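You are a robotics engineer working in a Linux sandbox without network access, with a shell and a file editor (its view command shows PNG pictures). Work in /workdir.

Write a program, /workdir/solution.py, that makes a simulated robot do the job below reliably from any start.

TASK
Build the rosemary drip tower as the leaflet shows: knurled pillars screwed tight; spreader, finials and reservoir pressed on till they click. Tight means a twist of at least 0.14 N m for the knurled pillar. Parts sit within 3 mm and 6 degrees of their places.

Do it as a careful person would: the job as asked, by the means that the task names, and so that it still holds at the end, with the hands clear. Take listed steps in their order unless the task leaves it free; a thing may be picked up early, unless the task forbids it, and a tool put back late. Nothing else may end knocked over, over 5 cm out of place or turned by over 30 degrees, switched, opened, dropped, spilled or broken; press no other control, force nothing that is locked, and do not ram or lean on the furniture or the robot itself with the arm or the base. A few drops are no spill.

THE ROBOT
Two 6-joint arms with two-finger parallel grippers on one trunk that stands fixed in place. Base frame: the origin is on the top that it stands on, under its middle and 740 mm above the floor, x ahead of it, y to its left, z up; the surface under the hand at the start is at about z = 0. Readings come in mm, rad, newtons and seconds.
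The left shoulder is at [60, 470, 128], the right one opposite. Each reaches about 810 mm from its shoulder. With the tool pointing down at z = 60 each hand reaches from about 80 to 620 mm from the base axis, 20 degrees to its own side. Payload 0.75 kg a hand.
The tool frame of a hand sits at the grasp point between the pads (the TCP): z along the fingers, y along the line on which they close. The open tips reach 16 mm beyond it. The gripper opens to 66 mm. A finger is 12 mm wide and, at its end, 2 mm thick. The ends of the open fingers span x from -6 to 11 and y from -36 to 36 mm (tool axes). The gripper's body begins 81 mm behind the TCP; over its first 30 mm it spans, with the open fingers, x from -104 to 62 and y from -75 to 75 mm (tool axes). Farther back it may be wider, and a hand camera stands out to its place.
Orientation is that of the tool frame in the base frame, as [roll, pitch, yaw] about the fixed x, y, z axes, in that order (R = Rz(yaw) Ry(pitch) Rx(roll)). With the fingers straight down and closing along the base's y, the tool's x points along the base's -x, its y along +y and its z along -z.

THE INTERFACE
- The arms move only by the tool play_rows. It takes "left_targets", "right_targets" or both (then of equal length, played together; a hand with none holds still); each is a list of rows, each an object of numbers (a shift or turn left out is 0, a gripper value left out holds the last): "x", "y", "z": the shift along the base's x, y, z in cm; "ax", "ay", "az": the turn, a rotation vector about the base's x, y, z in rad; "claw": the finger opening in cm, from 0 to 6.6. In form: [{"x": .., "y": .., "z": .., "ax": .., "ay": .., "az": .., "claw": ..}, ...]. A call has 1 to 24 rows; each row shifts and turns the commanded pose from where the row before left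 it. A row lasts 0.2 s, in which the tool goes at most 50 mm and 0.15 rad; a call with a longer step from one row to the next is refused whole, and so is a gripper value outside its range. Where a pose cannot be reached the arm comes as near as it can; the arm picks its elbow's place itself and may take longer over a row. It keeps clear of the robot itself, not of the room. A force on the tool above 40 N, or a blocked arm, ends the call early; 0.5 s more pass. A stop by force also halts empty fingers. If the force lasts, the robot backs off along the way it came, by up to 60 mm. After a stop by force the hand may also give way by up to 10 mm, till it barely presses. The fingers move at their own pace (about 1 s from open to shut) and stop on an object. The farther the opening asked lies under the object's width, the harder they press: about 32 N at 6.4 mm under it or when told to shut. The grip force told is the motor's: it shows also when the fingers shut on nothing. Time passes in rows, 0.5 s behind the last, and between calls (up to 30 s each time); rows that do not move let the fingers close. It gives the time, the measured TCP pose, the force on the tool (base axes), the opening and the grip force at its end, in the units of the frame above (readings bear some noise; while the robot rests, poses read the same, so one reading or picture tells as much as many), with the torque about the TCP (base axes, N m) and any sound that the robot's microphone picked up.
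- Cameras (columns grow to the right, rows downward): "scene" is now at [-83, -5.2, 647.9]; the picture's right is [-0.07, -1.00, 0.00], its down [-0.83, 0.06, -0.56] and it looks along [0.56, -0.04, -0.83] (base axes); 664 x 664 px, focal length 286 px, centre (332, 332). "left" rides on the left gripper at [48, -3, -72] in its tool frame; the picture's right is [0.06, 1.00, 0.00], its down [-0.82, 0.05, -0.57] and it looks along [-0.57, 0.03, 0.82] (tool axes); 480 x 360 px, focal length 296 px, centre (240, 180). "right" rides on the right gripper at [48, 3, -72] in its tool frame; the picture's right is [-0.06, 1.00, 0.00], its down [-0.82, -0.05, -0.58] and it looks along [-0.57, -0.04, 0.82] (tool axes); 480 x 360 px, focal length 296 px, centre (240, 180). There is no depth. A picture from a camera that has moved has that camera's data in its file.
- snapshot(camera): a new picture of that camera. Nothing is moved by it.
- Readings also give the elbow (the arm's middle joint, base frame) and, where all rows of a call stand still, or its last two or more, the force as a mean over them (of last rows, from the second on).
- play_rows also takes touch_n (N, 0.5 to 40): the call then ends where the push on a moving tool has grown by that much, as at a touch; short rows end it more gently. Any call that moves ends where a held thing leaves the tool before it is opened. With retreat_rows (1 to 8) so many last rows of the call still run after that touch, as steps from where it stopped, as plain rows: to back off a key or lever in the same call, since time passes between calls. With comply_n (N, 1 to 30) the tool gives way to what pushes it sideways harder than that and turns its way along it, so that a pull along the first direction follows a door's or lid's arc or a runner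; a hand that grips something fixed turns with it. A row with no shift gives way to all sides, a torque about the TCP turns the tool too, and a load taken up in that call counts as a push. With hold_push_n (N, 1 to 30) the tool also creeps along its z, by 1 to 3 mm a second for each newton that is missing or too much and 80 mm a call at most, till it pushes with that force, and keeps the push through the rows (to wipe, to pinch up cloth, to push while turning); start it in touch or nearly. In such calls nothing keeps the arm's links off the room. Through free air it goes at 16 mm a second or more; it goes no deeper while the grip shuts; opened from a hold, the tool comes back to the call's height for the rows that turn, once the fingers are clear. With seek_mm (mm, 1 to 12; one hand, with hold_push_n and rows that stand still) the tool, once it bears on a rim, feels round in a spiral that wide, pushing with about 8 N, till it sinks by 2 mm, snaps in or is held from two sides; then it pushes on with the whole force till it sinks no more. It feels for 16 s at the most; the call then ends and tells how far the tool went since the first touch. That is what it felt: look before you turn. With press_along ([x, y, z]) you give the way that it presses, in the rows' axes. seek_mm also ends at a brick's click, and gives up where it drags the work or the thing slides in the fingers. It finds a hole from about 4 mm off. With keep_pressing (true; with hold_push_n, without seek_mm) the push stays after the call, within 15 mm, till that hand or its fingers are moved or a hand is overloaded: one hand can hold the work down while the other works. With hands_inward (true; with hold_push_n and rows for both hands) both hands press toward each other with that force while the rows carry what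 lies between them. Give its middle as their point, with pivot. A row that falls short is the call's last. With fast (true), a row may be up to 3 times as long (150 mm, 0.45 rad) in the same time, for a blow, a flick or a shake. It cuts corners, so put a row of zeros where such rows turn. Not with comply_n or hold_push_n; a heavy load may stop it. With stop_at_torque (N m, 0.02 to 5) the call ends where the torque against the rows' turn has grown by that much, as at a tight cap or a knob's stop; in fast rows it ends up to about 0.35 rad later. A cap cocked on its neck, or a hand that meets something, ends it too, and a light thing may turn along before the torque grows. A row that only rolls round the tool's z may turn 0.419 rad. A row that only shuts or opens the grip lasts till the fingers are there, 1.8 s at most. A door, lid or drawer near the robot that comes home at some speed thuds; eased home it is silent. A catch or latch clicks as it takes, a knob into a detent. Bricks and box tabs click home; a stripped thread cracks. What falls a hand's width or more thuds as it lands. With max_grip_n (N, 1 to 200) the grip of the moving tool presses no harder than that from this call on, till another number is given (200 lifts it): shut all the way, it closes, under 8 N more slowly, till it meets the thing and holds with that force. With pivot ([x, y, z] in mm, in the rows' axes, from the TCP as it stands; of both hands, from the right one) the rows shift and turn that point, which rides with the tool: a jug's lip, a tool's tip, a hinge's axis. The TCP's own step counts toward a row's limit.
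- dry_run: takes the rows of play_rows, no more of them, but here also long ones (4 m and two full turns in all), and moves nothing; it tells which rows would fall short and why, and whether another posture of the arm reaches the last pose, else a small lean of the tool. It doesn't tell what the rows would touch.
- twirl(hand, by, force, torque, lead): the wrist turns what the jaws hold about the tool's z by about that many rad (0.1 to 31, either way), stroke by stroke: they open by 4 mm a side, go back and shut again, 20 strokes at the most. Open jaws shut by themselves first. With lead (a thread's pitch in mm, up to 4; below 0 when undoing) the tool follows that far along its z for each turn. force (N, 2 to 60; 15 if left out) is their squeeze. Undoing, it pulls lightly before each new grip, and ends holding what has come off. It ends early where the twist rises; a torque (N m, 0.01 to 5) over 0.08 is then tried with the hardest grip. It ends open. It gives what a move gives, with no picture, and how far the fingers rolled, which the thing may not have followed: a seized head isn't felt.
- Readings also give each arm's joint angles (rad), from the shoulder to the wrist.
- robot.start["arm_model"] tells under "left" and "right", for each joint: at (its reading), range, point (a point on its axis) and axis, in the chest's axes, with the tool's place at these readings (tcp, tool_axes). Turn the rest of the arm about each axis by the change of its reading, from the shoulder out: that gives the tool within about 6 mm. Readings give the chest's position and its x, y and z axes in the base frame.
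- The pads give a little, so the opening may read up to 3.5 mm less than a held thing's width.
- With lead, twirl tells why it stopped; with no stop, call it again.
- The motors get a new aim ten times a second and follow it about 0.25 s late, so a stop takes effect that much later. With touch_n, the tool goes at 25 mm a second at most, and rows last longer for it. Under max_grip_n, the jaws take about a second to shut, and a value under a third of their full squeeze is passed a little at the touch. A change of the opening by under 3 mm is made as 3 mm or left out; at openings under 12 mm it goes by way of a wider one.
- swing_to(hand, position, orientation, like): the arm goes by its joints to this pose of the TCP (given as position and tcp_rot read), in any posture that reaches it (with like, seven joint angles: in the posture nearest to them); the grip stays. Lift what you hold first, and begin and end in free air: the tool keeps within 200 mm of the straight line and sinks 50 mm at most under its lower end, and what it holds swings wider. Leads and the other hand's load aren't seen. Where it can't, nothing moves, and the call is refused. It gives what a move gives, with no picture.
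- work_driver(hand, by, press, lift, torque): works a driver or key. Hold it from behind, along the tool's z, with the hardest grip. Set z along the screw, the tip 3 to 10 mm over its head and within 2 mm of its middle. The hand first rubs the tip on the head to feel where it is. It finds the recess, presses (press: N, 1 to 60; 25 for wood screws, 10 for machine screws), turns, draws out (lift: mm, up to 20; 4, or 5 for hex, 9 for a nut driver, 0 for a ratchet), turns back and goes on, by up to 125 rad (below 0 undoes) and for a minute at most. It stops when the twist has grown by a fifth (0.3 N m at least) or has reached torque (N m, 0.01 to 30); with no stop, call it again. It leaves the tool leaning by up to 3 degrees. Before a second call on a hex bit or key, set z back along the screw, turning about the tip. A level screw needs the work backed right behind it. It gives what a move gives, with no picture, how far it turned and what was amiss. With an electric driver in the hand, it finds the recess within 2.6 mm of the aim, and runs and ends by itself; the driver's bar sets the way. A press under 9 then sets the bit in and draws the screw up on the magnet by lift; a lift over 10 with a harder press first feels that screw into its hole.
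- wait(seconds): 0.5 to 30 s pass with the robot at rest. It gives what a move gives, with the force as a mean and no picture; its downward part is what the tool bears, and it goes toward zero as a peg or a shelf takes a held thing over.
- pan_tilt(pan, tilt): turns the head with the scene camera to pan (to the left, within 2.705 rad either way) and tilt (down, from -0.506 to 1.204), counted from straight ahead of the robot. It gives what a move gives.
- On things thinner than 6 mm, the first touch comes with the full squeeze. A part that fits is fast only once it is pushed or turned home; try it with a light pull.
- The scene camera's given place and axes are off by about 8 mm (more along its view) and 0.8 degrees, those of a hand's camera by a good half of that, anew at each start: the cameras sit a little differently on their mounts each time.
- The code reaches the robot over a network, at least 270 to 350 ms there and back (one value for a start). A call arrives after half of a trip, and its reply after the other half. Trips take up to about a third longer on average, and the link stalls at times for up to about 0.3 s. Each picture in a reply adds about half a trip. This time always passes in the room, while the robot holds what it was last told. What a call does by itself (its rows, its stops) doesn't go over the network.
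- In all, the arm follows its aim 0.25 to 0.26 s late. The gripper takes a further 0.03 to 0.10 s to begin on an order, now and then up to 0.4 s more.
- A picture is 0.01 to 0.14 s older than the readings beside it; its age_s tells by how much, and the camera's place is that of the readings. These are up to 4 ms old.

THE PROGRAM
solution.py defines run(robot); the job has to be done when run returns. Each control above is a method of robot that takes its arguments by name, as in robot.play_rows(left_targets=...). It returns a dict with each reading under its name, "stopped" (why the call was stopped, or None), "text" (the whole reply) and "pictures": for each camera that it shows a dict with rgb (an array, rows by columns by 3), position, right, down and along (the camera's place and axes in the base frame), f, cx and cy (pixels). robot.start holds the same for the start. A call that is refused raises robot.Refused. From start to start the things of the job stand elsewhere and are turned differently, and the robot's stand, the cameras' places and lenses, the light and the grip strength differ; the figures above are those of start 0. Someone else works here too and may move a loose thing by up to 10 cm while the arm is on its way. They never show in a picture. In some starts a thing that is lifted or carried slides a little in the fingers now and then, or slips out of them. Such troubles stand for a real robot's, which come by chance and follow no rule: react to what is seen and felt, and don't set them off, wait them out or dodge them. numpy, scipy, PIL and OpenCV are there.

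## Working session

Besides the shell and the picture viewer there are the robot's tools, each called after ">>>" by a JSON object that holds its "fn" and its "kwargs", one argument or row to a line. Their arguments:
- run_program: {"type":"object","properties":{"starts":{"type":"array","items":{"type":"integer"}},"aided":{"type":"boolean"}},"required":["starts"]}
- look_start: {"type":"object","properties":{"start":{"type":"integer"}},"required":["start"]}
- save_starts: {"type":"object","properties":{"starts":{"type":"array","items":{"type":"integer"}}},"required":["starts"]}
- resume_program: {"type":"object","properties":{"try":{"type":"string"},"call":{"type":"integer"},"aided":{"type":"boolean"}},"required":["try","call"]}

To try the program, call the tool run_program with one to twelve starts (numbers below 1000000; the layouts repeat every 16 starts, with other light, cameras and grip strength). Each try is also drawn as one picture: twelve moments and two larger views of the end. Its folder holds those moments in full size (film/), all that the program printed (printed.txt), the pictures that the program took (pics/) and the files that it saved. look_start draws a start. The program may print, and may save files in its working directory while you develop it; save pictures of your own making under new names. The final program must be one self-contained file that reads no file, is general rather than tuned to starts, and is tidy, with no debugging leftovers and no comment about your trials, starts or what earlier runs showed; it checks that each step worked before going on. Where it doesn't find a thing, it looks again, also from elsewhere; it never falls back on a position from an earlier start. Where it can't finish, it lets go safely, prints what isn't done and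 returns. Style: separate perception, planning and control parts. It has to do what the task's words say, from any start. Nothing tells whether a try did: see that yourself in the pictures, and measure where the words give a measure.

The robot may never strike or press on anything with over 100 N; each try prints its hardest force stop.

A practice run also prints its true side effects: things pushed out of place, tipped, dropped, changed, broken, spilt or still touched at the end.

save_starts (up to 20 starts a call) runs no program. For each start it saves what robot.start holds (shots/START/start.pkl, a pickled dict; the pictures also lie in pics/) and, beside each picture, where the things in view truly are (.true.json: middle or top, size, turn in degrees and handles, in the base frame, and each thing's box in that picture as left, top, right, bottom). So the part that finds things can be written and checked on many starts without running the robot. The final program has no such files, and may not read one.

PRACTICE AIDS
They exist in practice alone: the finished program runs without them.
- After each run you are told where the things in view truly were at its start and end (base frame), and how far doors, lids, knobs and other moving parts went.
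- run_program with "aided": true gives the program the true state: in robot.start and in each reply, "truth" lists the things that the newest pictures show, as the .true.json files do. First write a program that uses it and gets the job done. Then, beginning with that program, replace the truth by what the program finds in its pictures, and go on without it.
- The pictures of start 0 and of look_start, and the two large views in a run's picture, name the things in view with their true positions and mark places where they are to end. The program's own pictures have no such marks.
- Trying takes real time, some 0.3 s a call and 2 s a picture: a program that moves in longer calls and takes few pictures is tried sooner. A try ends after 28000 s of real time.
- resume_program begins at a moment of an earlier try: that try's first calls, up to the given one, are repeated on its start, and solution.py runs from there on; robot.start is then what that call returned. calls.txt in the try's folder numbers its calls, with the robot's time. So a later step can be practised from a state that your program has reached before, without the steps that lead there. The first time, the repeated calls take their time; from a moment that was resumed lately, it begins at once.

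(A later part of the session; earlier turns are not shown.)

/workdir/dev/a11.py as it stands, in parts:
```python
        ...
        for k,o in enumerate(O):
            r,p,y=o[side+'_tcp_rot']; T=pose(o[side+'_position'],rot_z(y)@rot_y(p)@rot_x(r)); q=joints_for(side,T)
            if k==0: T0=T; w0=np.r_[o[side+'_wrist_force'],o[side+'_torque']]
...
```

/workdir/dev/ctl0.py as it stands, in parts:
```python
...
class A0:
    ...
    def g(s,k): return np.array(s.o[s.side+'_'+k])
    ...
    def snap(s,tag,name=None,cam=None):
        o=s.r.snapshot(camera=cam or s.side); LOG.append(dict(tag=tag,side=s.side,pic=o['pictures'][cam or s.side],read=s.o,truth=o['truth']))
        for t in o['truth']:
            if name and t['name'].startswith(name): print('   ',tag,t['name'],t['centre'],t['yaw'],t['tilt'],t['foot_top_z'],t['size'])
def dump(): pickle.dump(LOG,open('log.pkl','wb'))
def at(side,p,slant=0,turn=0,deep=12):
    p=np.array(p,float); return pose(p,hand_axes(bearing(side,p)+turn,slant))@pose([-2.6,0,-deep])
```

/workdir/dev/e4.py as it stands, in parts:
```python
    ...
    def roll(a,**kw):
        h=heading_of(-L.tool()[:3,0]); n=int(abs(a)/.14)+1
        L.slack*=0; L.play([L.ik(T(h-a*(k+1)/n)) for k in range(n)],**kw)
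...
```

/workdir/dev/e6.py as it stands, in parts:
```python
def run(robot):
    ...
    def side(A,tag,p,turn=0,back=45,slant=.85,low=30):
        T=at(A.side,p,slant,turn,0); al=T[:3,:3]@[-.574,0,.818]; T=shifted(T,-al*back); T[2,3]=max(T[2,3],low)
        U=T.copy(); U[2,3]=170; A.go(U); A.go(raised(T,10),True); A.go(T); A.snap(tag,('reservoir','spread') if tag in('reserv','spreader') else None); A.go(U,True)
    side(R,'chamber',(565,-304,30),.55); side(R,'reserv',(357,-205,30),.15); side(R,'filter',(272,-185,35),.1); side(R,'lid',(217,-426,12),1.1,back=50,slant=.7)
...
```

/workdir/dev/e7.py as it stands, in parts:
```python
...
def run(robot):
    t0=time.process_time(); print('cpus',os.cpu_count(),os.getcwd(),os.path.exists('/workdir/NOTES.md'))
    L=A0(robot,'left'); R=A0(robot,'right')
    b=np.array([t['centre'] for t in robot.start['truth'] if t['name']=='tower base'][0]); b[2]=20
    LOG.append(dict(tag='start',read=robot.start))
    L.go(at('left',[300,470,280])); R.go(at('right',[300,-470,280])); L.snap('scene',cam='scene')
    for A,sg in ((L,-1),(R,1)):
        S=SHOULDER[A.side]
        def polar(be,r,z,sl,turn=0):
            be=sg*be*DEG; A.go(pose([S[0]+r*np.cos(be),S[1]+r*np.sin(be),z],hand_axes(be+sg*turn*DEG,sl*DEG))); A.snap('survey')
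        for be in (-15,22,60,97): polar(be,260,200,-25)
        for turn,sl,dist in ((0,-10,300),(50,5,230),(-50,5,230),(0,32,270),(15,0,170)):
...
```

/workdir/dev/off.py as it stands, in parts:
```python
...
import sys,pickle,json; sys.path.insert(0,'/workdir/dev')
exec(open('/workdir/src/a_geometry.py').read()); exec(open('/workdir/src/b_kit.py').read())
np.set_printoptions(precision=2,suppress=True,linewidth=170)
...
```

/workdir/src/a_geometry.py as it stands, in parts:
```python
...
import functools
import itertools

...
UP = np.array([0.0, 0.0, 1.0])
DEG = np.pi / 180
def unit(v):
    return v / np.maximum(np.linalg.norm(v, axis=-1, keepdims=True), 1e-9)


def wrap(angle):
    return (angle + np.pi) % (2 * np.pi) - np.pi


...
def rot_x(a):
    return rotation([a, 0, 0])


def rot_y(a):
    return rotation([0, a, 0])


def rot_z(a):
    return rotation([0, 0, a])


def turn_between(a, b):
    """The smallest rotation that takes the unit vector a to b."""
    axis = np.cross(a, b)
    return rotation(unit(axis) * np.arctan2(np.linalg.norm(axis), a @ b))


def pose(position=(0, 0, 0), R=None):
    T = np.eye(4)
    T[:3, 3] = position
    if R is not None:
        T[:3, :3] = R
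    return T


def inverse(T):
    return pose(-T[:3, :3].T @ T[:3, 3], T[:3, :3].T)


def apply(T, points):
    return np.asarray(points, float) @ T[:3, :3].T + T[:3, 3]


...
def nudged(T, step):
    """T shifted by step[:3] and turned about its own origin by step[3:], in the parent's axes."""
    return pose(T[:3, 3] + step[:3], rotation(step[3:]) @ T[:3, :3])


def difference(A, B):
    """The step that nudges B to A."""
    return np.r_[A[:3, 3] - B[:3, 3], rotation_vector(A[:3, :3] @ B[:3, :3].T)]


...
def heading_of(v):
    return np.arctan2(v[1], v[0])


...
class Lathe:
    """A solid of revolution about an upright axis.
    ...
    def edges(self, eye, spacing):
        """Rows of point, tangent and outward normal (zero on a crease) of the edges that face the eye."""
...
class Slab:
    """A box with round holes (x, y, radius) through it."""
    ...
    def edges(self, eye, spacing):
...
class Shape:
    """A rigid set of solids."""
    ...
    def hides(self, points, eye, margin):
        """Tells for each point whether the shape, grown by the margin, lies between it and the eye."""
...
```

View /tmp/m.jpg

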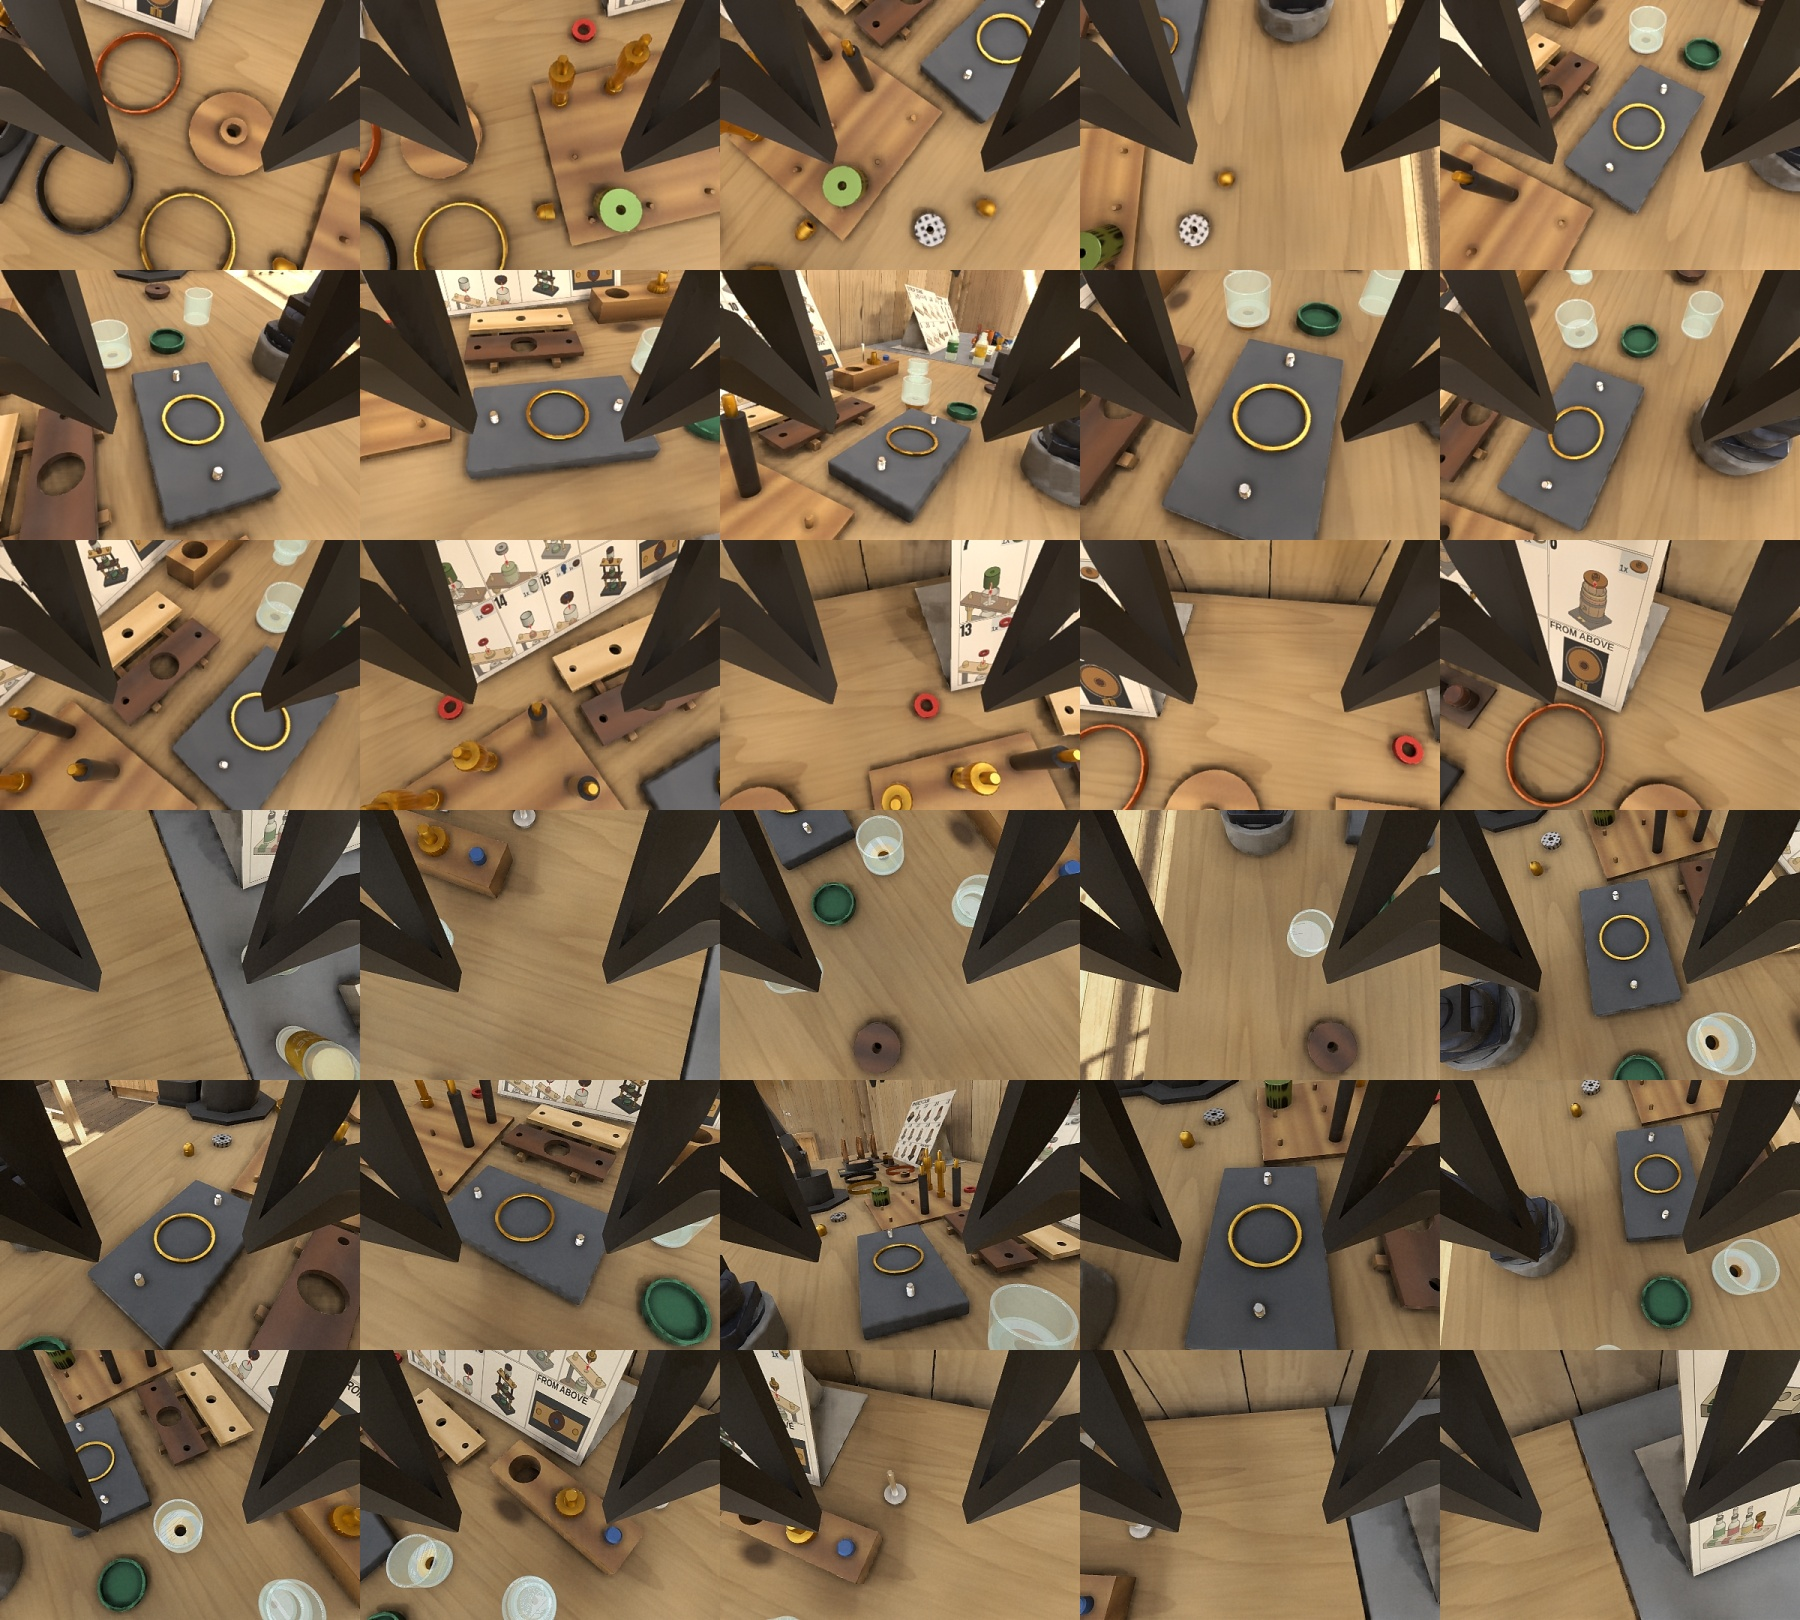

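```bash
cd /workdir
cp src/c_arm.py dev/c_arm_old.py
cat > src/c_arm.py <<'E'
# ======================================================================================
# The arms' kinematics
# ======================================================================================

SIDES = ("left", "right")
SHOULDER = {"left": np.array([60.0, 470, 128]), "right": np.array([60.0, -470, 128])}
INWARD = {"left": -1, "right": 1}
UPPER_ARM, FOREARM, HAND = np.array([59.55, 0, 300]), 300.0, 199.7
JOINT_AXES = (2, 1, 1, 2, 1, 2)
JOINT_LOW = np.array([-2.9, -1.6, 0.45, -2.8, 0.25, -2.95])
JOINT_HIGH = np.array([2.9, 1.15, 2.85, 2.8, 2.12, 2.95])
FINGERS_DOWN = np.diag([-1.0, 1, -1])
FULLY_OPEN = 66.0


def link_frames(side, q):
    """The frames after the six joints, for one posture or an array of them."""
    q = np.asarray(q)
    frames = np.tile(np.eye(4), q.shape + (1, 1))
    for joint, offset in ((0, SHOULDER[side]), (2, UPPER_ARM), (3, UP * FOREARM), (5, UP * HAND)):
        frames[..., joint, :3, 3] = offset
    for joint, axis in enumerate(JOINT_AXES):
        a, b, T = (axis + 1) % 3, (axis + 2) % 3, frames[..., joint, :, :]
        T[..., a, a] = T[..., b, b] = np.cos(q[..., joint])
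        T[..., b, a] = np.sin(q[..., joint])
        T[..., a, b] = -T[..., b, a]
        if joint:
            T[:] = frames[..., joint - 1, :, :] @ T
    return frames


def forward(side, q):
    return link_frames(side, q)[..., -1, :, :]


def jacobian(frames, point):
    """How a point on the hand shifts and turns with each joint."""
    axes = frames[range(6), :3, JOINT_AXES]
    return np.c_[cross(axes, point - frames[:, :3, 3]), axes].T


def gravity_torques(frames):
    """What the arm's own weight puts on each joint, in N m."""
    torques = np.zeros(6)
    for link, weight, middle in ((1, 8, UPPER_ARM * 0.7), (2, 7.5, UP * 180), (5, 9, (-10, 0, -122))):
        torques[:link + 1] -= weight * jacobian(frames, apply(frames[link], middle))[2, :link + 1] / 1000
    return torques


def joints_for(side, T):
    """The joint angles, elbow up, that bring the tool to T or as near as the arm's length allows."""
    wrist = T[:3, 3] - T[:3, 2] * HAND - SHOULDER[side]
    upper, kink = np.linalg.norm(UPPER_ARM), np.arctan2(UPPER_ARM[0], UPPER_ARM[2])
    bend = np.arccos(np.clip((wrist @ wrist - upper ** 2 - FOREARM ** 2) / (2 * upper * FOREARM), -1, 1))
    waist = heading_of(wrist)
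    lean = (np.arctan2(np.hypot(*wrist[:2]), wrist[2]) - kink
            - np.arctan2(FOREARM * np.sin(bend), upper + FOREARM * np.cos(bend)))
    M = (rot_z(waist) @ rot_y(lean + bend + kink)).T @ T[:3, :3]
    return np.array([waist, lean, bend + kink, np.arctan2(M[1, 2], M[0, 2]),
                     np.arccos(np.clip(M[2, 2], -1, 1)), np.arctan2(M[2, 1], -M[2, 0])])


def within_limits(q, margin=0.0):
    return bool(np.all(q > JOINT_LOW + margin) and np.all(q < JOINT_HIGH - margin))


def bearing(side, point):
    return heading_of(point - SHOULDER[side])


def hand_axes(heading, slant=0.0):
    """Fingers down and the camera looking toward the heading, then the fingers slanted that way."""
    return rot_z(heading) @ rot_y(-slant) @ FINGERS_DOWN


E
python3 - <<'E'
s=open('/workdir/src/a_geometry.py').read()
s=s.replace('''def wrap(angle):''','''def cross(a, b):
    return a[..., [1, 2, 0]] * b[..., [2, 0, 1]] - a[..., [2, 0, 1]] * b[..., [1, 2, 0]]


def wrap(angle):''').replace('np.cross(','cross(')
open('/workdir/src/a_geometry.py','w').write(s)
E
cat > dev/a12.py <<'E'
# table colour per picture
import pickle,glob,numpy as np,cv2
np.set_printoptions(precision=2,suppress=True,linewidth=170)
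for f in sorted(glob.glob('runs/012*/log.pkl')):
    L=pickle.load(open(f,'rb')); out=[]
    for side in ('left','right','scene'):
        M=[]
        for e in L:
            if 'pic' in e and (e['side']==side and e['tag']!='scene' or e['tag']==side):
                p=e['pic']['rgb'][::4,::4].reshape(-1,3)+1.; r,g,b=p.T; ok=(g>70)&(g<200)&(r/g>1.05)&(r/g<1.55)&(b/g>.5)&(b/g<.9)
                M.append([np.median((r/g)[ok]),np.median((b/g)[ok]),np.median(g[ok]),ok.mean()])
        M=np.array(M); out.append(str(np.median(M,0)[:3])+str(M.std(0)[:3]))
    print(f[9:16],*out)
E
python3 dev/a12.py
```

```text
start0/ [  1.2   0.7 129. ][0.01 0.01 9.32] [  1.2   0.7 120. ][0.01 0.01 5.36] [  1.18   0.73 110.  ][0. 0. 0.]
start1/ [  1.19   0.71 116.  ][0.01 0.01 7.23] [  1.23   0.7  101.  ][0.01 0.01 5.43] [  1.19   0.72 105.  ][0. 0. 0.]
start10 [  1.21   0.7  119.  ][0.01 0.01 6.67] [  1.19   0.7  110.  ][0.01 0.01 5.53] [  1.24   0.7  109.  ][0. 0. 0.]
start11 [  1.24   0.71 113.  ][0.01 0.01 6.87] [  1.2    0.77 118.  ][0.01 0.01 6.21] [ 1.25  0.73 99.  ][0. 0. 0.]
start12 [  1.17   0.7  130.  ][0.01 0.01 5.7 ] [  1.27   0.68 102.  ][0.01 0.01 5.29] [  1.26   0.72 116.  ][0. 0. 0.]
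start14 [ 1.29  0.7  96.  ][0.01 0.01 5.47] [  1.24   0.72 104.  ][0.01 0.01 4.81] [  1.19   0.74 101.  ][0. 0. 0.]
start15 [  1.22   0.72 137.  ][0.01 0.01 9.  ] [  1.18   0.74 117.  ][0.01 0.01 6.77] [  1.24   0.71 116.  ][0. 0. 0.]
start2/ [  1.2    0.73 117.  ][0.01 0.01 7.94] [  1.18   0.73 145.  ][ 0.01  0.01 10.88] [  1.16   0.74 107.  ][0. 0. 0.]
start4/ [  1.24   0.7  124.  ][0.01 0.01 8.58] [  1.19   0.72 121.  ][0.01 0.01 6.51] [  1.2    0.74 111.  ][0. 0. 0.]
start5/ [  1.26   0.69 123.  ][0.01 0.01 5.11] [  1.21   0.72 111.  ][0.01 0.01 5.08] [  1.17   0.73 108.  ][0. 0. 0.]
start7/ [  1.27   0.68 142.  ][0.01 0.01 6.6 ] [  1.22   0.7  126.  ][0.01 0.01 6.42] [  1.2    0.71 120.  ][0. 0. 0.]
start9/ [  1.31   0.69 138.  ][0.01 0.01 6.63] [  1.28   0.69 127.  ][0.01 0.01 6.23] [  1.2    0.73 122.  ][0. 0. 0.]
```

```bash
cd /workdir; cp src/b_kit.py dev/b_kit_old.py; cat > src/b_kit.py <<'E'
# ======================================================================================
# The kit: its shapes and colours
# ======================================================================================


def rod(paint, radius, bottom, top, bevel=0.0, at=(0, 0)):
    end = [(radius, top - bevel), (radius - bevel, top)] if bevel else [(radius, top)]
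    return Lathe(paint, [(0, bottom), (radius, bottom), *end, (0, top)], at)


def tube(paint, inner, outer, bottom, top):
    return Lathe(paint, [(inner, bottom), (outer, bottom), (outer, top), (inner, top)], unseen=[0])


def cup(paint, inner, outer, floor, top):
    return Lathe(paint, [(0, 0), (outer, 0), (outer, top), (inner, top), (inner, floor), (0, floor)], unseen=[4])


def shelf(paint, hole):
    return Shape(Slab(paint, (-85, -28, 0), (85, 28, 8), [(0, 0, hole), (-SPAN, 0, 5), (SPAN, 0, 5)]))


SPAN = 68.0
DOME = [(9.5 * np.cos(a), 12.5 + 9.5 * np.sin(a)) for a in np.arange(6) * 15 * DEG]
SHAPES = {
    "base": Shape(Slab("slate", (-94, -54, 0), (94, 54, 20)), tube("brass", 30.2, 33.7, 20, 24.4),
                  *[rod("steel", 3.8, 20, 33.8, 1.5, (x, 0)) for x in (-SPAN, SPAN)]),
    "saucer": Shape(cup("green", 25.8, 29, 4, 14)),
    "beaker": Shape(cup("glass", 22, 24.5, 3, 52)),
    "knurled pillar": Shape(Lathe("brass", [(0, 0), (10, 0), (10, 14), (6, 14), (6, 62), (12, 62), (12, 87), (10, 89),
                                            (4, 89), (4, 109), (3, 110), (0, 110)])),
    "dark shelf": shelf("walnut", 19.5),
    "chamber": Shape(Lathe("glass", [(0, 0), (3, 0), (17, 7), (19, 7), (19, 29), (26, 29), (26, 62), (23, 62), (23, 32),
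                                     (16.5, 32), (16.5, 10), (0, 10)], unseen=[2, 4, 8, 9, 10])),
    "filter": Shape(Lathe("steel", [(0, 0), (15.5, 0), (15.5, 5), (4, 5), (4, 69), (3, 70), (0, 70)])),
    "basket": Shape(tube("leaf", 5, 21.5, 0, 37)),
    "spreader": Shape(tube("mesh", 4.5, 17, 0, 10)),
    "plain pillar": Shape(rod("black", 9, 0, 82), rod("brass", 4, 82, 100, 1)),
    "pale shelf": shelf("maple", 8),
    "finial": Shape(Lathe("brass", [(0, 0), (9.5, 0), *DOME, (0, 22)])),
    "nozzle": Shape(Lathe("brass", [(0, 0), (2, 0), (7, 8), (7, 18), (17.5, 18), (17.5, 28), (7, 28), (7, 46), (6, 47),
                                    (0, 47)])),
    "ring": Shape(tube("red", 8, 16, 0, 8)),
    "reservoir": Shape(tube("brass", 7.5, 18, 0, 12),
                       Lathe("glass", [(7.5, 12), (28, 12), (28, 55), (25, 55), (25, 15), (7.5, 15)], unseen=[0, 4, 5])),
    "lid": Shape(Lathe("walnut", [(5.5, 0), (24, 0), (24, 7), (28, 7), (28, 15), (5.5, 15)], unseen=[0])),
    "stopper": Shape(Lathe("blue", [(0, 0), (5, 0), (5, 12), (9, 12), (9, 23.5), (7.5, 25), (0, 25)])),
}

# Ranges of hue (degrees), saturation and brightness (percent) in a picture balanced on the table's wood.
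WOOD = np.array([146.0, 120, 85])
PAINTS = {
    "slate": [((-180, 360), (0, 25), (22, 55))],
    "brass": [((30, 48), (62, 100), (30, 100)), ((42, 60), (30, 100), (70, 100))],
    "steel": [((-180, 360), (0, 28), (55, 100))],
    "mesh": [((-180, 360), (0, 28), (5, 100))],
    "green": [((120, 175), (35, 100), (8, 70))],
    "glass": [((60, 200), (3, 22), (55, 100))],
    "walnut": [((-10, 24), (20, 65), (12, 55))],
    "maple": [((30, 48), (20, 50), (72, 100))],
    "leaf": [((60, 110), (30, 100), (10, 100))],
    "black": [((-180, 360), (0, 35), (0, 30))],
    "red": [((-12, 10), (55, 100), (25, 100))],
    "blue": [((205, 235), (40, 100), (20, 100))],
    "paper": [((-180, 360), (0, 22), (62, 100))],
}


E
cat > src/d_picture.py <<'E'
# ======================================================================================
# Perception: matching a shape to a picture
# ======================================================================================

# The outline of a finger as the hand's camera sees it, in the tool frame, y counted from the pad.
FINGER_OUTLINE = np.array([(-12.5, 2.77, -13.2), (-2.3, 0, 16), (7.6, 0, 16), (7.6, 1.6, 16), (11.4, 10.3, -3.2)])
FINGER_COVER = np.array([(-22, 5.3, -40), *FINGER_OUTLINE, (13, 17, -8), (13, 150, -8), (-22, 150, -40)])


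@functools.cache
def paint_table(paint):
    """How like the paint each colour is, from 0 to 255, for 64 levels of red, green and blue."""
    levels = (np.arange(64, dtype=np.float32) + 0.5) / 64
    colours = np.stack(np.meshgrid(levels, levels, levels, indexing="ij"), -1).reshape(-1, 1, 3)
    hue, saturation, value = cv2.cvtColor(colours, cv2.COLOR_RGB2HSV)[:, 0].T
    traits = (hue + 60) % 360 - 60, saturation * 100, value * 100
    strays = [sum(((x - np.clip(x, *span)) / soft) ** 2 for x, span, soft in zip(traits, spans, (3, 4, 5)))
              for spans in PAINTS[paint]]
    return (255 * np.exp(-np.min(strays, 0) / 2)).astype(np.uint8).reshape(64, 64, 64)


def likeness(colours, paint):
    level = (np.clip(colours, 0, 255) // 4).astype(np.uint8)
    return paint_table(paint)[level[..., 0], level[..., 1], level[..., 2]] / np.float32(255)


def wood_colour(rgb, earlier):
    """The colour that wood has in a picture; the earlier one counts for more where little wood shows."""
    pixels = rgb[::4, ::4].reshape(-1, 3) + 1.0
    red, green, blue = pixels.T
    wooden = (abs(green - 135) < 65) & (abs(red / green - 1.3) < 0.22) & (abs(blue / green - 0.7) < 0.14)
    share = min(1, 5 * wooden.mean())
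    return earlier + share * (np.median(pixels[wooden], 0) - earlier) if share else earlier


def finger_points(outline, opening):
    return [(outline + [0, opening / 2, 0]) * [1, sign, 1] for sign in (-1, 1)]


class Picture:
    def __init__(self, shot, wood):
        self.rgb = np.clip(shot["rgb"] * (WOOD / wood) + 0.5, 0, 255).astype(np.uint8)
        self.rgb[shot["rgb"].min(2) > 250] = 255
        self.focal, self.centre = shot["f"], np.array([shot["cx"], shot["cy"]]) - 0.5
        self.size = np.array(self.rgb.shape[1::-1])
        left, _, right = np.linalg.svd(np.transpose([shot["right"], shot["down"], shot["along"]]))
        self.pose = pose(shot["position"], left @ right)
        self.covered = np.zeros(self.rgb.shape[:2], np.uint8)

    @property
    def eye(self):
        return self.pose[:3, 3]

    def depth(self, points):
        return np.maximum((points - self.eye) @ self.pose[:3, 2], 1e-3)

    def project(self, points):
        return (points - self.eye) @ self.pose[:3, :2] * (self.focal / self.depth(points))[..., None] + self.centre

    def on_level(self, pixels, height):
        """Where the rays through the pixels meet a level plane."""
        rays = (pixels - self.centre) / self.focal @ self.pose[:3, :2].T + self.pose[:3, 2]
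        return self.eye + rays * (height - self.eye[2]) / np.minimum(rays[..., 2:], -1e-3)

    def cover(self, polygon):
        corners = self.project(polygon).round().astype(np.int32)
        cv2.fillPoly(self.covered, [corners], 1)
        cv2.polylines(self.covered, [corners], True, 1, 7)

    def shows(self, pixels):
        inside = np.all((pixels > 3) & (pixels < self.size - 4), -1)
        column, row = np.moveaxis(np.clip(pixels + 0.5, 0, self.size - 1).astype(int), -1, 0)
        return inside & (self.covered[row, column] == 0)

    def sample(self, pixels, image=None):
        pixels = pixels.astype(np.float32)
        return cv2.remap(self.rgb if image is None else image, pixels[..., 0], pixels[..., 1],
                         cv2.INTER_CUBIC, borderMode=cv2.BORDER_REPLICATE).astype(np.float32)

    def slopes(self, points, normals, about):
        """How far each point moves along its normal in the picture when it is nudged about a place."""
        ahead = ((self.project(points) - self.centre) * normals).sum(1)
        shift = np.c_[normals * self.focal, -ahead] @ self.pose[:3, :3].T / self.depth(points)[:, None]
        return np.c_[shift, cross(points - about, shift)]


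class Outline:
    """Points along the edges of a shape that a picture should show, with their normals in the picture."""

    def __init__(self, picture, rows, paints, share=1.0):
        self.picture, self.points, self.paints, self.share = picture, rows[:, :3], paints, share
        self.pixels = picture.project(self.points)
        along = unit(picture.project(self.points + rows[:, 3:6] / 100) - self.pixels)
        self.normals = np.c_[along[:, 1], -along[:, 0]]
        outward = ((picture.project(self.points + rows[:, 6:] / 100) - self.pixels) * self.normals).sum(1)
        self.normals[outward < 0] *= -1
        self.crease = ~rows[:, 6:].any(1)

    def __len__(self):
        return len(self.points)

    @classmethod
    def of(cls, picture, shape, T, screens=()):
        """The screens are pairs of shape and pose that may stand in front."""
        eye = apply(inverse(T), picture.eye)
        spacing = max(2.5 * np.linalg.norm(eye - shape.middle) / picture.focal, shape.reach / 30)
        groups = [solid.edges(eye, spacing) for solid in shape.solids]
        paints = np.repeat([solid.paint for solid in shape.solids], [len(group) for group in groups])
        rows = np.vstack(groups)
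        kept = np.flatnonzero(~shape.hides(rows[:, :3], eye, -0.25))
        whole = max(len(kept), 1)
        rows = (rows.reshape(-1, 3) @ T[:3, :3].T).reshape(-1, 9)
        rows[:, :3] += T[:3, 3]
        kept = kept[picture.shows(picture.project(rows[kept, :3]))]
        for screen, place in screens:
            back = inverse(place)
            kept = kept[~screen.hides(apply(back, rows[kept, :3]), apply(back, picture.eye), -0.3)]
        return cls(picture, rows[kept], paints[kept], len(kept) / whole)

    def nearby_edges(self, reach):
        """The offsets of the three likeliest edges along each normal, and how well each suits the paint."""
        offsets = np.arange(-round(reach) - 3.5, round(reach) + 4, 0.5)
        across = self.pixels[:, None] + offsets[:, None] * self.normals[:, None]
        along = self.normals[:, None, ::-1] * [1, -1]
        colours = sum(self.picture.sample(across + k * along) for k in (-1, 0, 1)) / 3
        like = np.zeros(colours.shape[:2])
        for paint in set(self.paints):
            like[self.paints == paint] = likeness(colours[self.paints == paint], paint)
        like = ndimage.uniform_filter1d(like, 5, axis=1)
        inside, outside = np.roll(like, 4, 1), np.roll(like, -4, 1)
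        suits = np.where(self.crease[:, None], np.maximum(inside, outside) / 2, np.sqrt(abs(inside)) * (1 - outside / 2))
        slope = np.linalg.norm(ndimage.gaussian_filter1d(colours, 1.2, axis=1, order=1), axis=2)
        before, after = np.roll(slope, 1, 1), np.roll(slope, -1, 1)
        peak = (slope > before) & (slope >= after) & (abs(offsets) <= reach)
        merit = peak * slope ** 2 / (slope ** 2 + 9) * (0.12 + 0.88 * suits)
        exact = offsets + peak * (after - before) / np.maximum(2 * slope - before - after, 1e-6) / 4
        best = np.argsort(-merit * np.exp(-(offsets / reach) ** 2 / 2), 1)[:, :3]
        return np.take_along_axis(exact, best, 1), np.take_along_axis(merit, best, 1)

    def best_shift(self, spread):
        """The shift in pixels, of the given covariance, that lays the outline best on edges and paint."""
        reach = int(min(3 * np.sqrt(np.linalg.eigvalsh(spread)[-1]), 90)) + 2
        low = self.pixels.min(0).astype(int) - reach - 4
        size = self.pixels.max(0).astype(int) + reach + 6 - low
        grid = np.stack(np.meshgrid(*map(np.arange, size)), -1) + low
        colours, seen = self.picture.sample(grid), self.picture.shows(grid)
        smooth = cv2.GaussianBlur(colours, (0, 0), 1 + reach / 40)
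        gx, gy = cv2.Sobel(smooth, -1, 1, 0) / 8, cv2.Sobel(smooth, -1, 0, 1) / 8
        xx, xy, yy = (gx * gx).sum(2), (gx * gy).sum(2), (gy * gy).sum(2)
        nx, ny = self.normals.T
        terms = [((xx - yy) / (xx + yy + 25), self.pixels, nx * nx - ny * ny),
                 (2 * xy / (xx + yy + 25), self.pixels, 2 * nx * ny)]
        for paint in set(self.paints):
            like = cv2.GaussianBlur(likeness(colours, paint), (0, 0), 1 + reach / 40)
            own = 1.0 * (self.paints == paint)
            terms += [(like, self.pixels - 3 * self.normals, own), (like, self.pixels + 3 * self.normals, -0.7 * own * ~self.crease)]
        score = 0
        for image, pixels, weights in terms:
            stencil = np.zeros(size[::-1] - 2 * reach, np.float32)
            np.add.at(stencil, tuple((pixels - low - reach).round().astype(int).T[::-1]), weights / len(self))
            score = score + cv2.matchTemplate((image * seen).astype(np.float32), stencil, cv2.TM_CCORR)
        shifts = np.stack(np.meshgrid(*[np.arange(-reach, reach + 1)] * 2), -1)
        score = score - 0.012 * (shifts @ np.linalg.inv(spread + np.eye(2)) * shifts).sum(2)
        return shifts.reshape(-1, 2)[score.argmax()]


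@dataclass
class Match:
    """Where a picture puts a shape. The step from there that it asks for solves: information @ step = pull."""
    pose: np.ndarray
    information: np.ndarray
    pull: np.ndarray
    support: float
    share: float
    count: int


def align(outline_at, start, spread, T, reaches):
    """Moves the pose T till its outline lies on edges, held toward the start by that one's covariance."""
    for reach in reaches:
        outline = outline_at(T)
        if len(outline) < 10:
            return None
        offsets, merits = outline.nearby_edges(reach)
        slopes = outline.picture.slopes(outline.points, outline.normals, T[:3, 3])
        gone, step = difference(T, start), np.zeros(6)
        for width in np.geomspace(reach / 2, max(reach / 5, 0.6), 6):
            weights = merits * np.exp(-((offsets - (slopes @ step)[:, None]) / width) ** 2 / 2)
            weights /= (weights.sum(1, keepdims=True) + 0.2) * 0.3 * max(1, len(outline) / 25)
            information, pull = slopes.T * weights.sum(1) @ slopes, slopes.T @ (weights * offsets).sum(1)
            step = spread @ np.linalg.solve(np.eye(6) + information @ spread, pull + information @ gone) - gone
        T = nudged(T, step)
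    hits = (merits * np.exp(-(offsets - (slopes @ step)[:, None]) ** 2 / 2)).max(1)
    support = hits.sum() / (len(outline) - outline.crease.sum() / 2)
    return Match(T, information, pull - information @ step, support, outline.share, len(outline))


def match_shape(picture, shape, start, spread, screens=()):
    """Finds a shape near the pose where it is expected with the given covariance, or gives None if it is out of sight."""
    def outline_at(T):
        return first if T is start else Outline.of(picture, shape, T, screens)

    first = Outline.of(picture, shape, start, screens)
    if len(first) < 10:
        return None
    moves = picture.slopes(np.tile(first.points.mean(0), (2, 1)), np.eye(2), start[:3, 3])
    scatter = moves @ spread @ moves.T
    doubt = np.sqrt(np.trace(scatter))
    if doubt < 1.5:
        return align(outline_at, start, spread, start, (4, 2.5))
    step = spread @ moves.T @ np.linalg.solve(scatter + 0.1 * np.eye(2), first.best_shift(scatter))
    return align(outline_at, start, spread, nudged(start, step), (9, 6, 4, 2.5) if doubt > 12 else (4, 2.5))


def match_fingers(picture, tool, opening):
    """The tool's pose as the picture of its fingers shows it."""
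    def outline_at(T):
        rows = []
        for sign, corners in zip((-1, 1), finger_points(FINGER_OUTLINE, opening)):
            for a, b, count, outward in zip(corners, corners[1:], (20, 10, 2, 16), [(0, -sign, 0)] * 2 + [(1, 0, 1)] * 2):
                rows += [np.r_[apply(T, point), T[:3, :3] @ unit(b - a), T[:3, :3] @ outward]
                         for point in np.linspace(a, b, count + 4)[2:-2]]
        return Outline(picture, np.array(rows), np.repeat("black", len(rows)))

    return align(outline_at, tool, np.diag([3.5] * 3 + [0.005] * 3) ** 2, tool, (35, 25, 15, 8, 4, 2.5))


E
cat > src/e_world.py <<'E'
# ======================================================================================
# Perception: one Kalman filter for the arms' errors and the places of all things
# ======================================================================================


def lever(R, arm):
    """Turns a nudge in the axes R into the nudge, in base axes, of a point that lies an arm's length off."""
    M = np.zeros((6, 6))
    M[:3, :3] = M[3:, 3:] = R
    M[:3, 3:] = cross(R.T, arm).T
    return M


def covariance(flat, height, tilt, turn):
    return np.diag([flat, flat, height, tilt, tilt, turn]) ** 2


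class Hand:
    """Where a hand and its camera truly are for given joint readings.

    Its errors are, for each joint, an offset, a give under weight and a drift that lasts only near
    one posture, and then a nudge of the flange.
    """

    DRIFT = np.array([1, 1, 1.5, 3, 3, 3]) / 1000
    DOUBT = np.r_[[0.03] * 6, 0, 0.004, 0.008, 0.04, 0.04, 0.05, DRIFT, [3] * 3, [0.02] * 3]

    def __init__(self, side, first):
        self.side, self.slots = side, slice(first, first + 24)
        self.errors = np.zeros((4, 6))
        self.q, self.opening, self.mount = np.zeros(6), FULLY_OPEN, np.eye(4)

    @property
    def flange(self):
        return nudged(np.eye(4), self.errors[3])

    @property
    def pose(self):
        return self.pose_at(self.q)

    def bends(self, q):
        offset, give, drift, _ = self.errors
        return offset + drift + give * gravity_torques(link_frames(self.side, q))

    def pose_at(self, q):
        return forward(self.side, q + self.bends(q)) @ self.flange

    def readings_for(self, T):
        q = joints_for(self.side, T @ inverse(self.flange))
        return q - self.bends(q - self.errors[0])

    def motion(self, about):
        moves = jacobian(link_frames(self.side, self.q + self.bends(self.q)), about)
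        T = self.pose
        return np.c_[moves, moves * gravity_torques(link_frames(self.side, self.q)), moves, lever(T[:3, :3], about - T[:3, 3])]

    def correct(self, step):
        self.errors += step.reshape(4, 6)


class Body:
    """A thing whose pose is kept relative to what carries it: the table (None), another body or a hand."""

    def __init__(self, kind, local, first):
        self.kind, self.shape, self.local, self.carrier = kind, SHAPES[kind], local, None
        self.slots = slice(first, first + 6)

    @property
    def frame(self):
        return self.carrier.pose if self.carrier else np.eye(4)

    @property
    def pose(self):
        return self.frame @ self.local

    @property
    def middle(self):
        return apply(self.pose, self.shape.middle)

    def motion(self, about):
        return lever(self.frame[:3, :3], about - self.pose[:3, 3])

    def correct(self, step):
        self.local = nudged(self.local, step)


class World:
    def __init__(self):
        self.hands = {side: Hand(side, 24 * k) for k, side in enumerate(SIDES)}
        self.bodies = []
        self.spread = np.diag(np.tile(Hand.DOUBT, 2) ** 2)

    def add(self, kind, T, spread):
        self.bodies.append(Body(kind, T, len(self.spread)))
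        self.spread = np.pad(self.spread, (0, 6))
        self.spread[-6:, -6:] = spread
        return self.bodies[-1]

    def motion(self, thing, about):
        """How a point that rides with a body or a hand moves with each entry of the state."""
        M = np.zeros((6, len(self.spread)))
        while thing:
            M[:, thing.slots] = thing.motion(about)
            thing = getattr(thing, "carrier", None)
        return M

    def relative_motion(self, body, other):
        about = body.pose[:3, 3]
        return self.motion(body, about) - self.motion(other, about)

    def doubt(self, body, other=None):
        M = self.relative_motion(body, other)
        return M @ self.spread @ M.T

    def loosen(self, body, spread, frame=None):
        """Allows for a chance nudge of the body, about the origin and in the axes of the frame."""
        frame = pose(body.pose[:3, 3]) if frame is None else frame
        M = np.linalg.solve(body.motion(frame[:3, 3]), lever(frame[:3, :3], np.zeros(3)))
        self.spread[body.slots, body.slots] += M @ spread @ M.T

    def hand_over(self, body, carrier):
        T, M = body.pose, self.relative_motion(body, carrier)
        body.carrier = carrier
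        body.local = inverse(body.frame) @ T
        M = lever(body.frame[:3, :3].T, np.zeros(3)) @ M
        self.spread[body.slots] = M @ self.spread
        self.spread[:, body.slots] = self.spread @ M.T

    def move_hand(self, hand, q):
        kept = np.exp(-np.linalg.norm(q - hand.q) / 1.2)
        drift = np.arange(hand.slots.start + 12, hand.slots.start + 18)
        hand.q = q
        hand.errors[2] *= kept
        self.spread[drift] *= kept
        self.spread[:, drift] *= kept
        self.spread[drift, drift] += (1 - kept ** 2) * Hand.DRIFT ** 2

    def learn(self, M, information, pull):
        """Takes in the evidence that information @ M @ (change of state) = pull."""
        gain = self.spread @ M.T @ np.linalg.inv(np.eye(len(M)) + information @ M @ self.spread @ M.T)
        step = gain @ pull
        self.spread -= gain @ information @ M @ self.spread
        self.spread = (self.spread + self.spread.T) / 2
        for thing in [*self.hands.values(), *self.bodies]:
            thing.correct(step[thing.slots])

    def learn_match(self, body, hand, match):
        """No match counts for more than the shapes' own accuracy allows."""
        M = lever(np.eye(3), body.pose[:3, 3] - body.middle)
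        angle = 0.2 / body.shape.reach
        damping = np.linalg.inv(np.eye(6) + match.information @ M @ covariance(0.2, 0.2, angle, angle) @ M.T)
        pull = match.pull + match.information @ difference(match.pose, body.pose)
        self.learn(self.relative_motion(body, hand), damping @ match.information, damping @ pull)

    def screens(self, picture, middle, reach, but=None):
        """The shapes and poses of the bodies that may hide a part of a ball from the camera."""
        sight, found = middle - picture.eye, []
        for body in self.bodies:
            offset = body.middle - picture.eye
            share = np.clip(offset @ sight / (sight @ sight), 0, 1)
            if body is not but and np.linalg.norm(offset - share * sight) < body.shape.reach + share * reach:
                found.append((body.shape, body.pose))
        return found


E
sed -i 's/^import itertools$/import itertools\nfrom dataclasses import dataclass/' src/a_geometry.py
cat > dev/lib.py <<'E'
import os; os.environ['OPENBLAS_NUM_THREADS']='1'
import sys,pickle,glob,time
for f in sorted(glob.glob('/workdir/src/*.py')): exec(compile(open(f).read(),f,'exec'))
np.set_printoptions(precision=2,suppress=True,linewidth=190)
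NAMES={'tower base':'base','drip saucer':'saucer','herb chamber':'chamber','stem filter':'filter','rosemary basket':'basket','drip nozzle':'nozzle','sealing ring':'ring','reservoir lid':'lid','vent stopper':'stopper','spreader disc':'spreader'}
def readpose(o,side):
    r,p,y=o[side+'_tcp_rot']; return pose(o[side+'_position'],rot_z(y)@rot_y(p)@rot_x(r))
def truepose(t): return pose([*t['centre'][:2],t['foot_top_z'][0]],rot_z(t['yaw']*DEG))
def draw(pic,items,size=None,pad=10,sc=2,crop=True,screens=()):
    U=[Outline.of(pic,sh,T,[i for i in [*items,*screens] if i[1] is not T]).pixels for sh,T in items]; U=np.vstack(U) if U else np.zeros((0,2))
    lo,hi=(np.maximum(U.min(0)-pad,0).astype(int),(U.max(0)+pad).astype(int)) if crop and len(U) else (np.zeros(2,int),pic.size)
    im=pic.rgb[:,:,::-1].copy(); im[(cv2.morphologyEx(pic.covered,cv2.MORPH_GRADIENT,np.ones((2,2)))>0)]=(255,200,0); im=im[lo[1]:hi[1],lo[0]:hi[0]]
    if size: sc=size/max(im.shape[:2])
    im=cv2.resize(im,None,fx=sc,fy=sc,interpolation=cv2.INTER_CUBIC)
    for p in (U-lo+.5)*sc-.5: cv2.circle(im,(int(p[0]*8),int(p[1]*8)),6,(255,0,255),-1,cv2.LINE_AA,3)
    return im[::-1,::-1].copy() if pic.size[0]==480 else im
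def mont(ims,cols,out='/tmp/m.jpg',labels=None):
    h=max(i.shape[0] for i in ims); w=max(i.shape[1] for i in ims)
    M=np.zeros(((len(ims)+cols-1)//cols*h,cols*w,3),np.uint8)
    for k,i in enumerate(ims):
        M[k//cols*h:k//cols*h+i.shape[0],k%cols*w:k%cols*w+i.shape[1]]=i
        if labels: cv2.putText(M,labels[k],(k%cols*w+3,k//cols*h+13),0,.45,(0,255,255),1)
    cv2.imwrite(out,M)
E
cat > dev/b1.py <<'E'
from lib import *
def load(s):
    L=pickle.load(open(f'runs/012_start{s}/log.pkl','rb')); W=World(); V=[]
    for side,h in W.hands.items():
        wood=WOOD; ms=[]
        for e in L:
            if e['tag'] in('survey','cal') and e['side']==side:
                wood=wood_colour(e['pic']['rgb'],wood); p=Picture(e['pic'],wood); T=readpose(e['read'],side); p.q=joints_for(side,T); p.hand=h; p.tag=e['tag']; V.append(p); p.T=T; p.truth=e['truth']
                if e['tag']=='cal':
                    m=match_fingers(p,T,e['read'][side+'_width']); ms.append(inverse(m.pose)@p.pose)
        D=np.array([difference(m,ms[0]) for m in ms]); h.mount=nudged(ms[0],np.median(D,0)); h.msd=D.std(0)[:3]
    for p in V:
        p.pose=p.hand.mount
        for poly in finger_points(FINGER_COVER,66): p.cover(poly)
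    return L,W,V
def see(W,p,b,thr=.4):
    h=p.hand; p.pose=h.pose@h.mount; m=match_shape(p,b.shape,b.pose,W.doubt(b,h),W.screens(p,b.middle,b.shape.reach,b))
    if m and m.support>thr and m.share>.4: W.learn_match(b,h,m)
    p.pose=h.pose@h.mount; return m
if __name__=='__main__':
  OUT={}
  for s in map(int,sys.argv[1:]):
    t0=time.time(); L,W,V=load(s); tr=L[0]['read']['truth']; print(s,'mount',[(h.mount[:3,3],h.msd) for h in W.hands.values()],time.time()-t0)
    base=W.add('base',truepose(tr[0]),covariance(.3,0,0,.005)); su=[]
    for p in V:
        if p.tag=='cal': W.move_hand(p.hand,p.q); m=see(W,p,base); su.append(m.support)
    print(np.array(su),time.time()-t0)
    seen=[]
    for t in tr[1:]+[t for p in V for t in p.truth]:
        k=NAMES.get(t['name'],t['name'])
        if k in SHAPES and k!='base' and t['centre'] not in seen and t['tilt']<2: seen.append(t['centre']); W.add(k,truepose(t),covariance(.3,.2,0,.005))
    R={}
    for p in V:
        W.move_hand(p.hand,p.q)
        for b in W.bodies:
            m=see(W,p,b)
            if m and m.share>.5: R.setdefault(b.kind,[]).append(m.support)
    print({k:round(float(np.median(v)),2) for k,v in R.items()},time.time()-t0)
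    for h in W.hands.values(): print((h.errors[:2]*1000).round().ravel(),h.errors[3]*[1,1,1,1000,1000,1000])
    for p in V: p.side=p.hand.side; del p.hand
    pickle.dump((V,[(b.kind,b.pose) for b in W.bodies]),open(f'/tmp/v{s}.pkl','wb'))
  mont([draw(p,[(b.shape,b.pose) for b in W.bodies],crop=False,sc=1.3) for p in [V[i] for i in (2,5,7,10,11,17,22,25,26)]],3)
E
python3 dev/b1.py 0
```

```text
0 mount [(array([ 46.66,  -6.01, -63.19]), array([0.09, 0.06, 0.03])), (array([ 50.29,   4.66, -77.8 ]), array([0.12, 0.2 , 0.05]))] 0.5918138027191162
[0.86 0.81 0.8  0.73 0.81 0.83 0.78 0.78 0.73 0.81] 1.3453097343444824
{'basket': 0.69, 'knurled pillar': 0.71, 'finial': 0.8, 'base': 0.81, 'filter': 0.63, 'saucer': 0.59, 'beaker': 0.6, 'lid': 0.74, 'dark shelf': 0.76, 'pale shelf': 0.75, 'chamber': 0.68, 'nozzle': 0.65, 'stopper': 0.72, 'plain pillar': 0.56} 4.10597825050354
[ 16. -11.   9. -49. -10. -18.   0.   1.   1.   2.  -4.  -3.] [ 1.01  0.53 -0.52  5.23 -9.35 -6.19]
[ 12. -13.   0. -10. -16.  11.   0.   1.   1.   6.   2.   0.] [  0.77   0.01   0.62  -8.59 -11.93   6.51]
```

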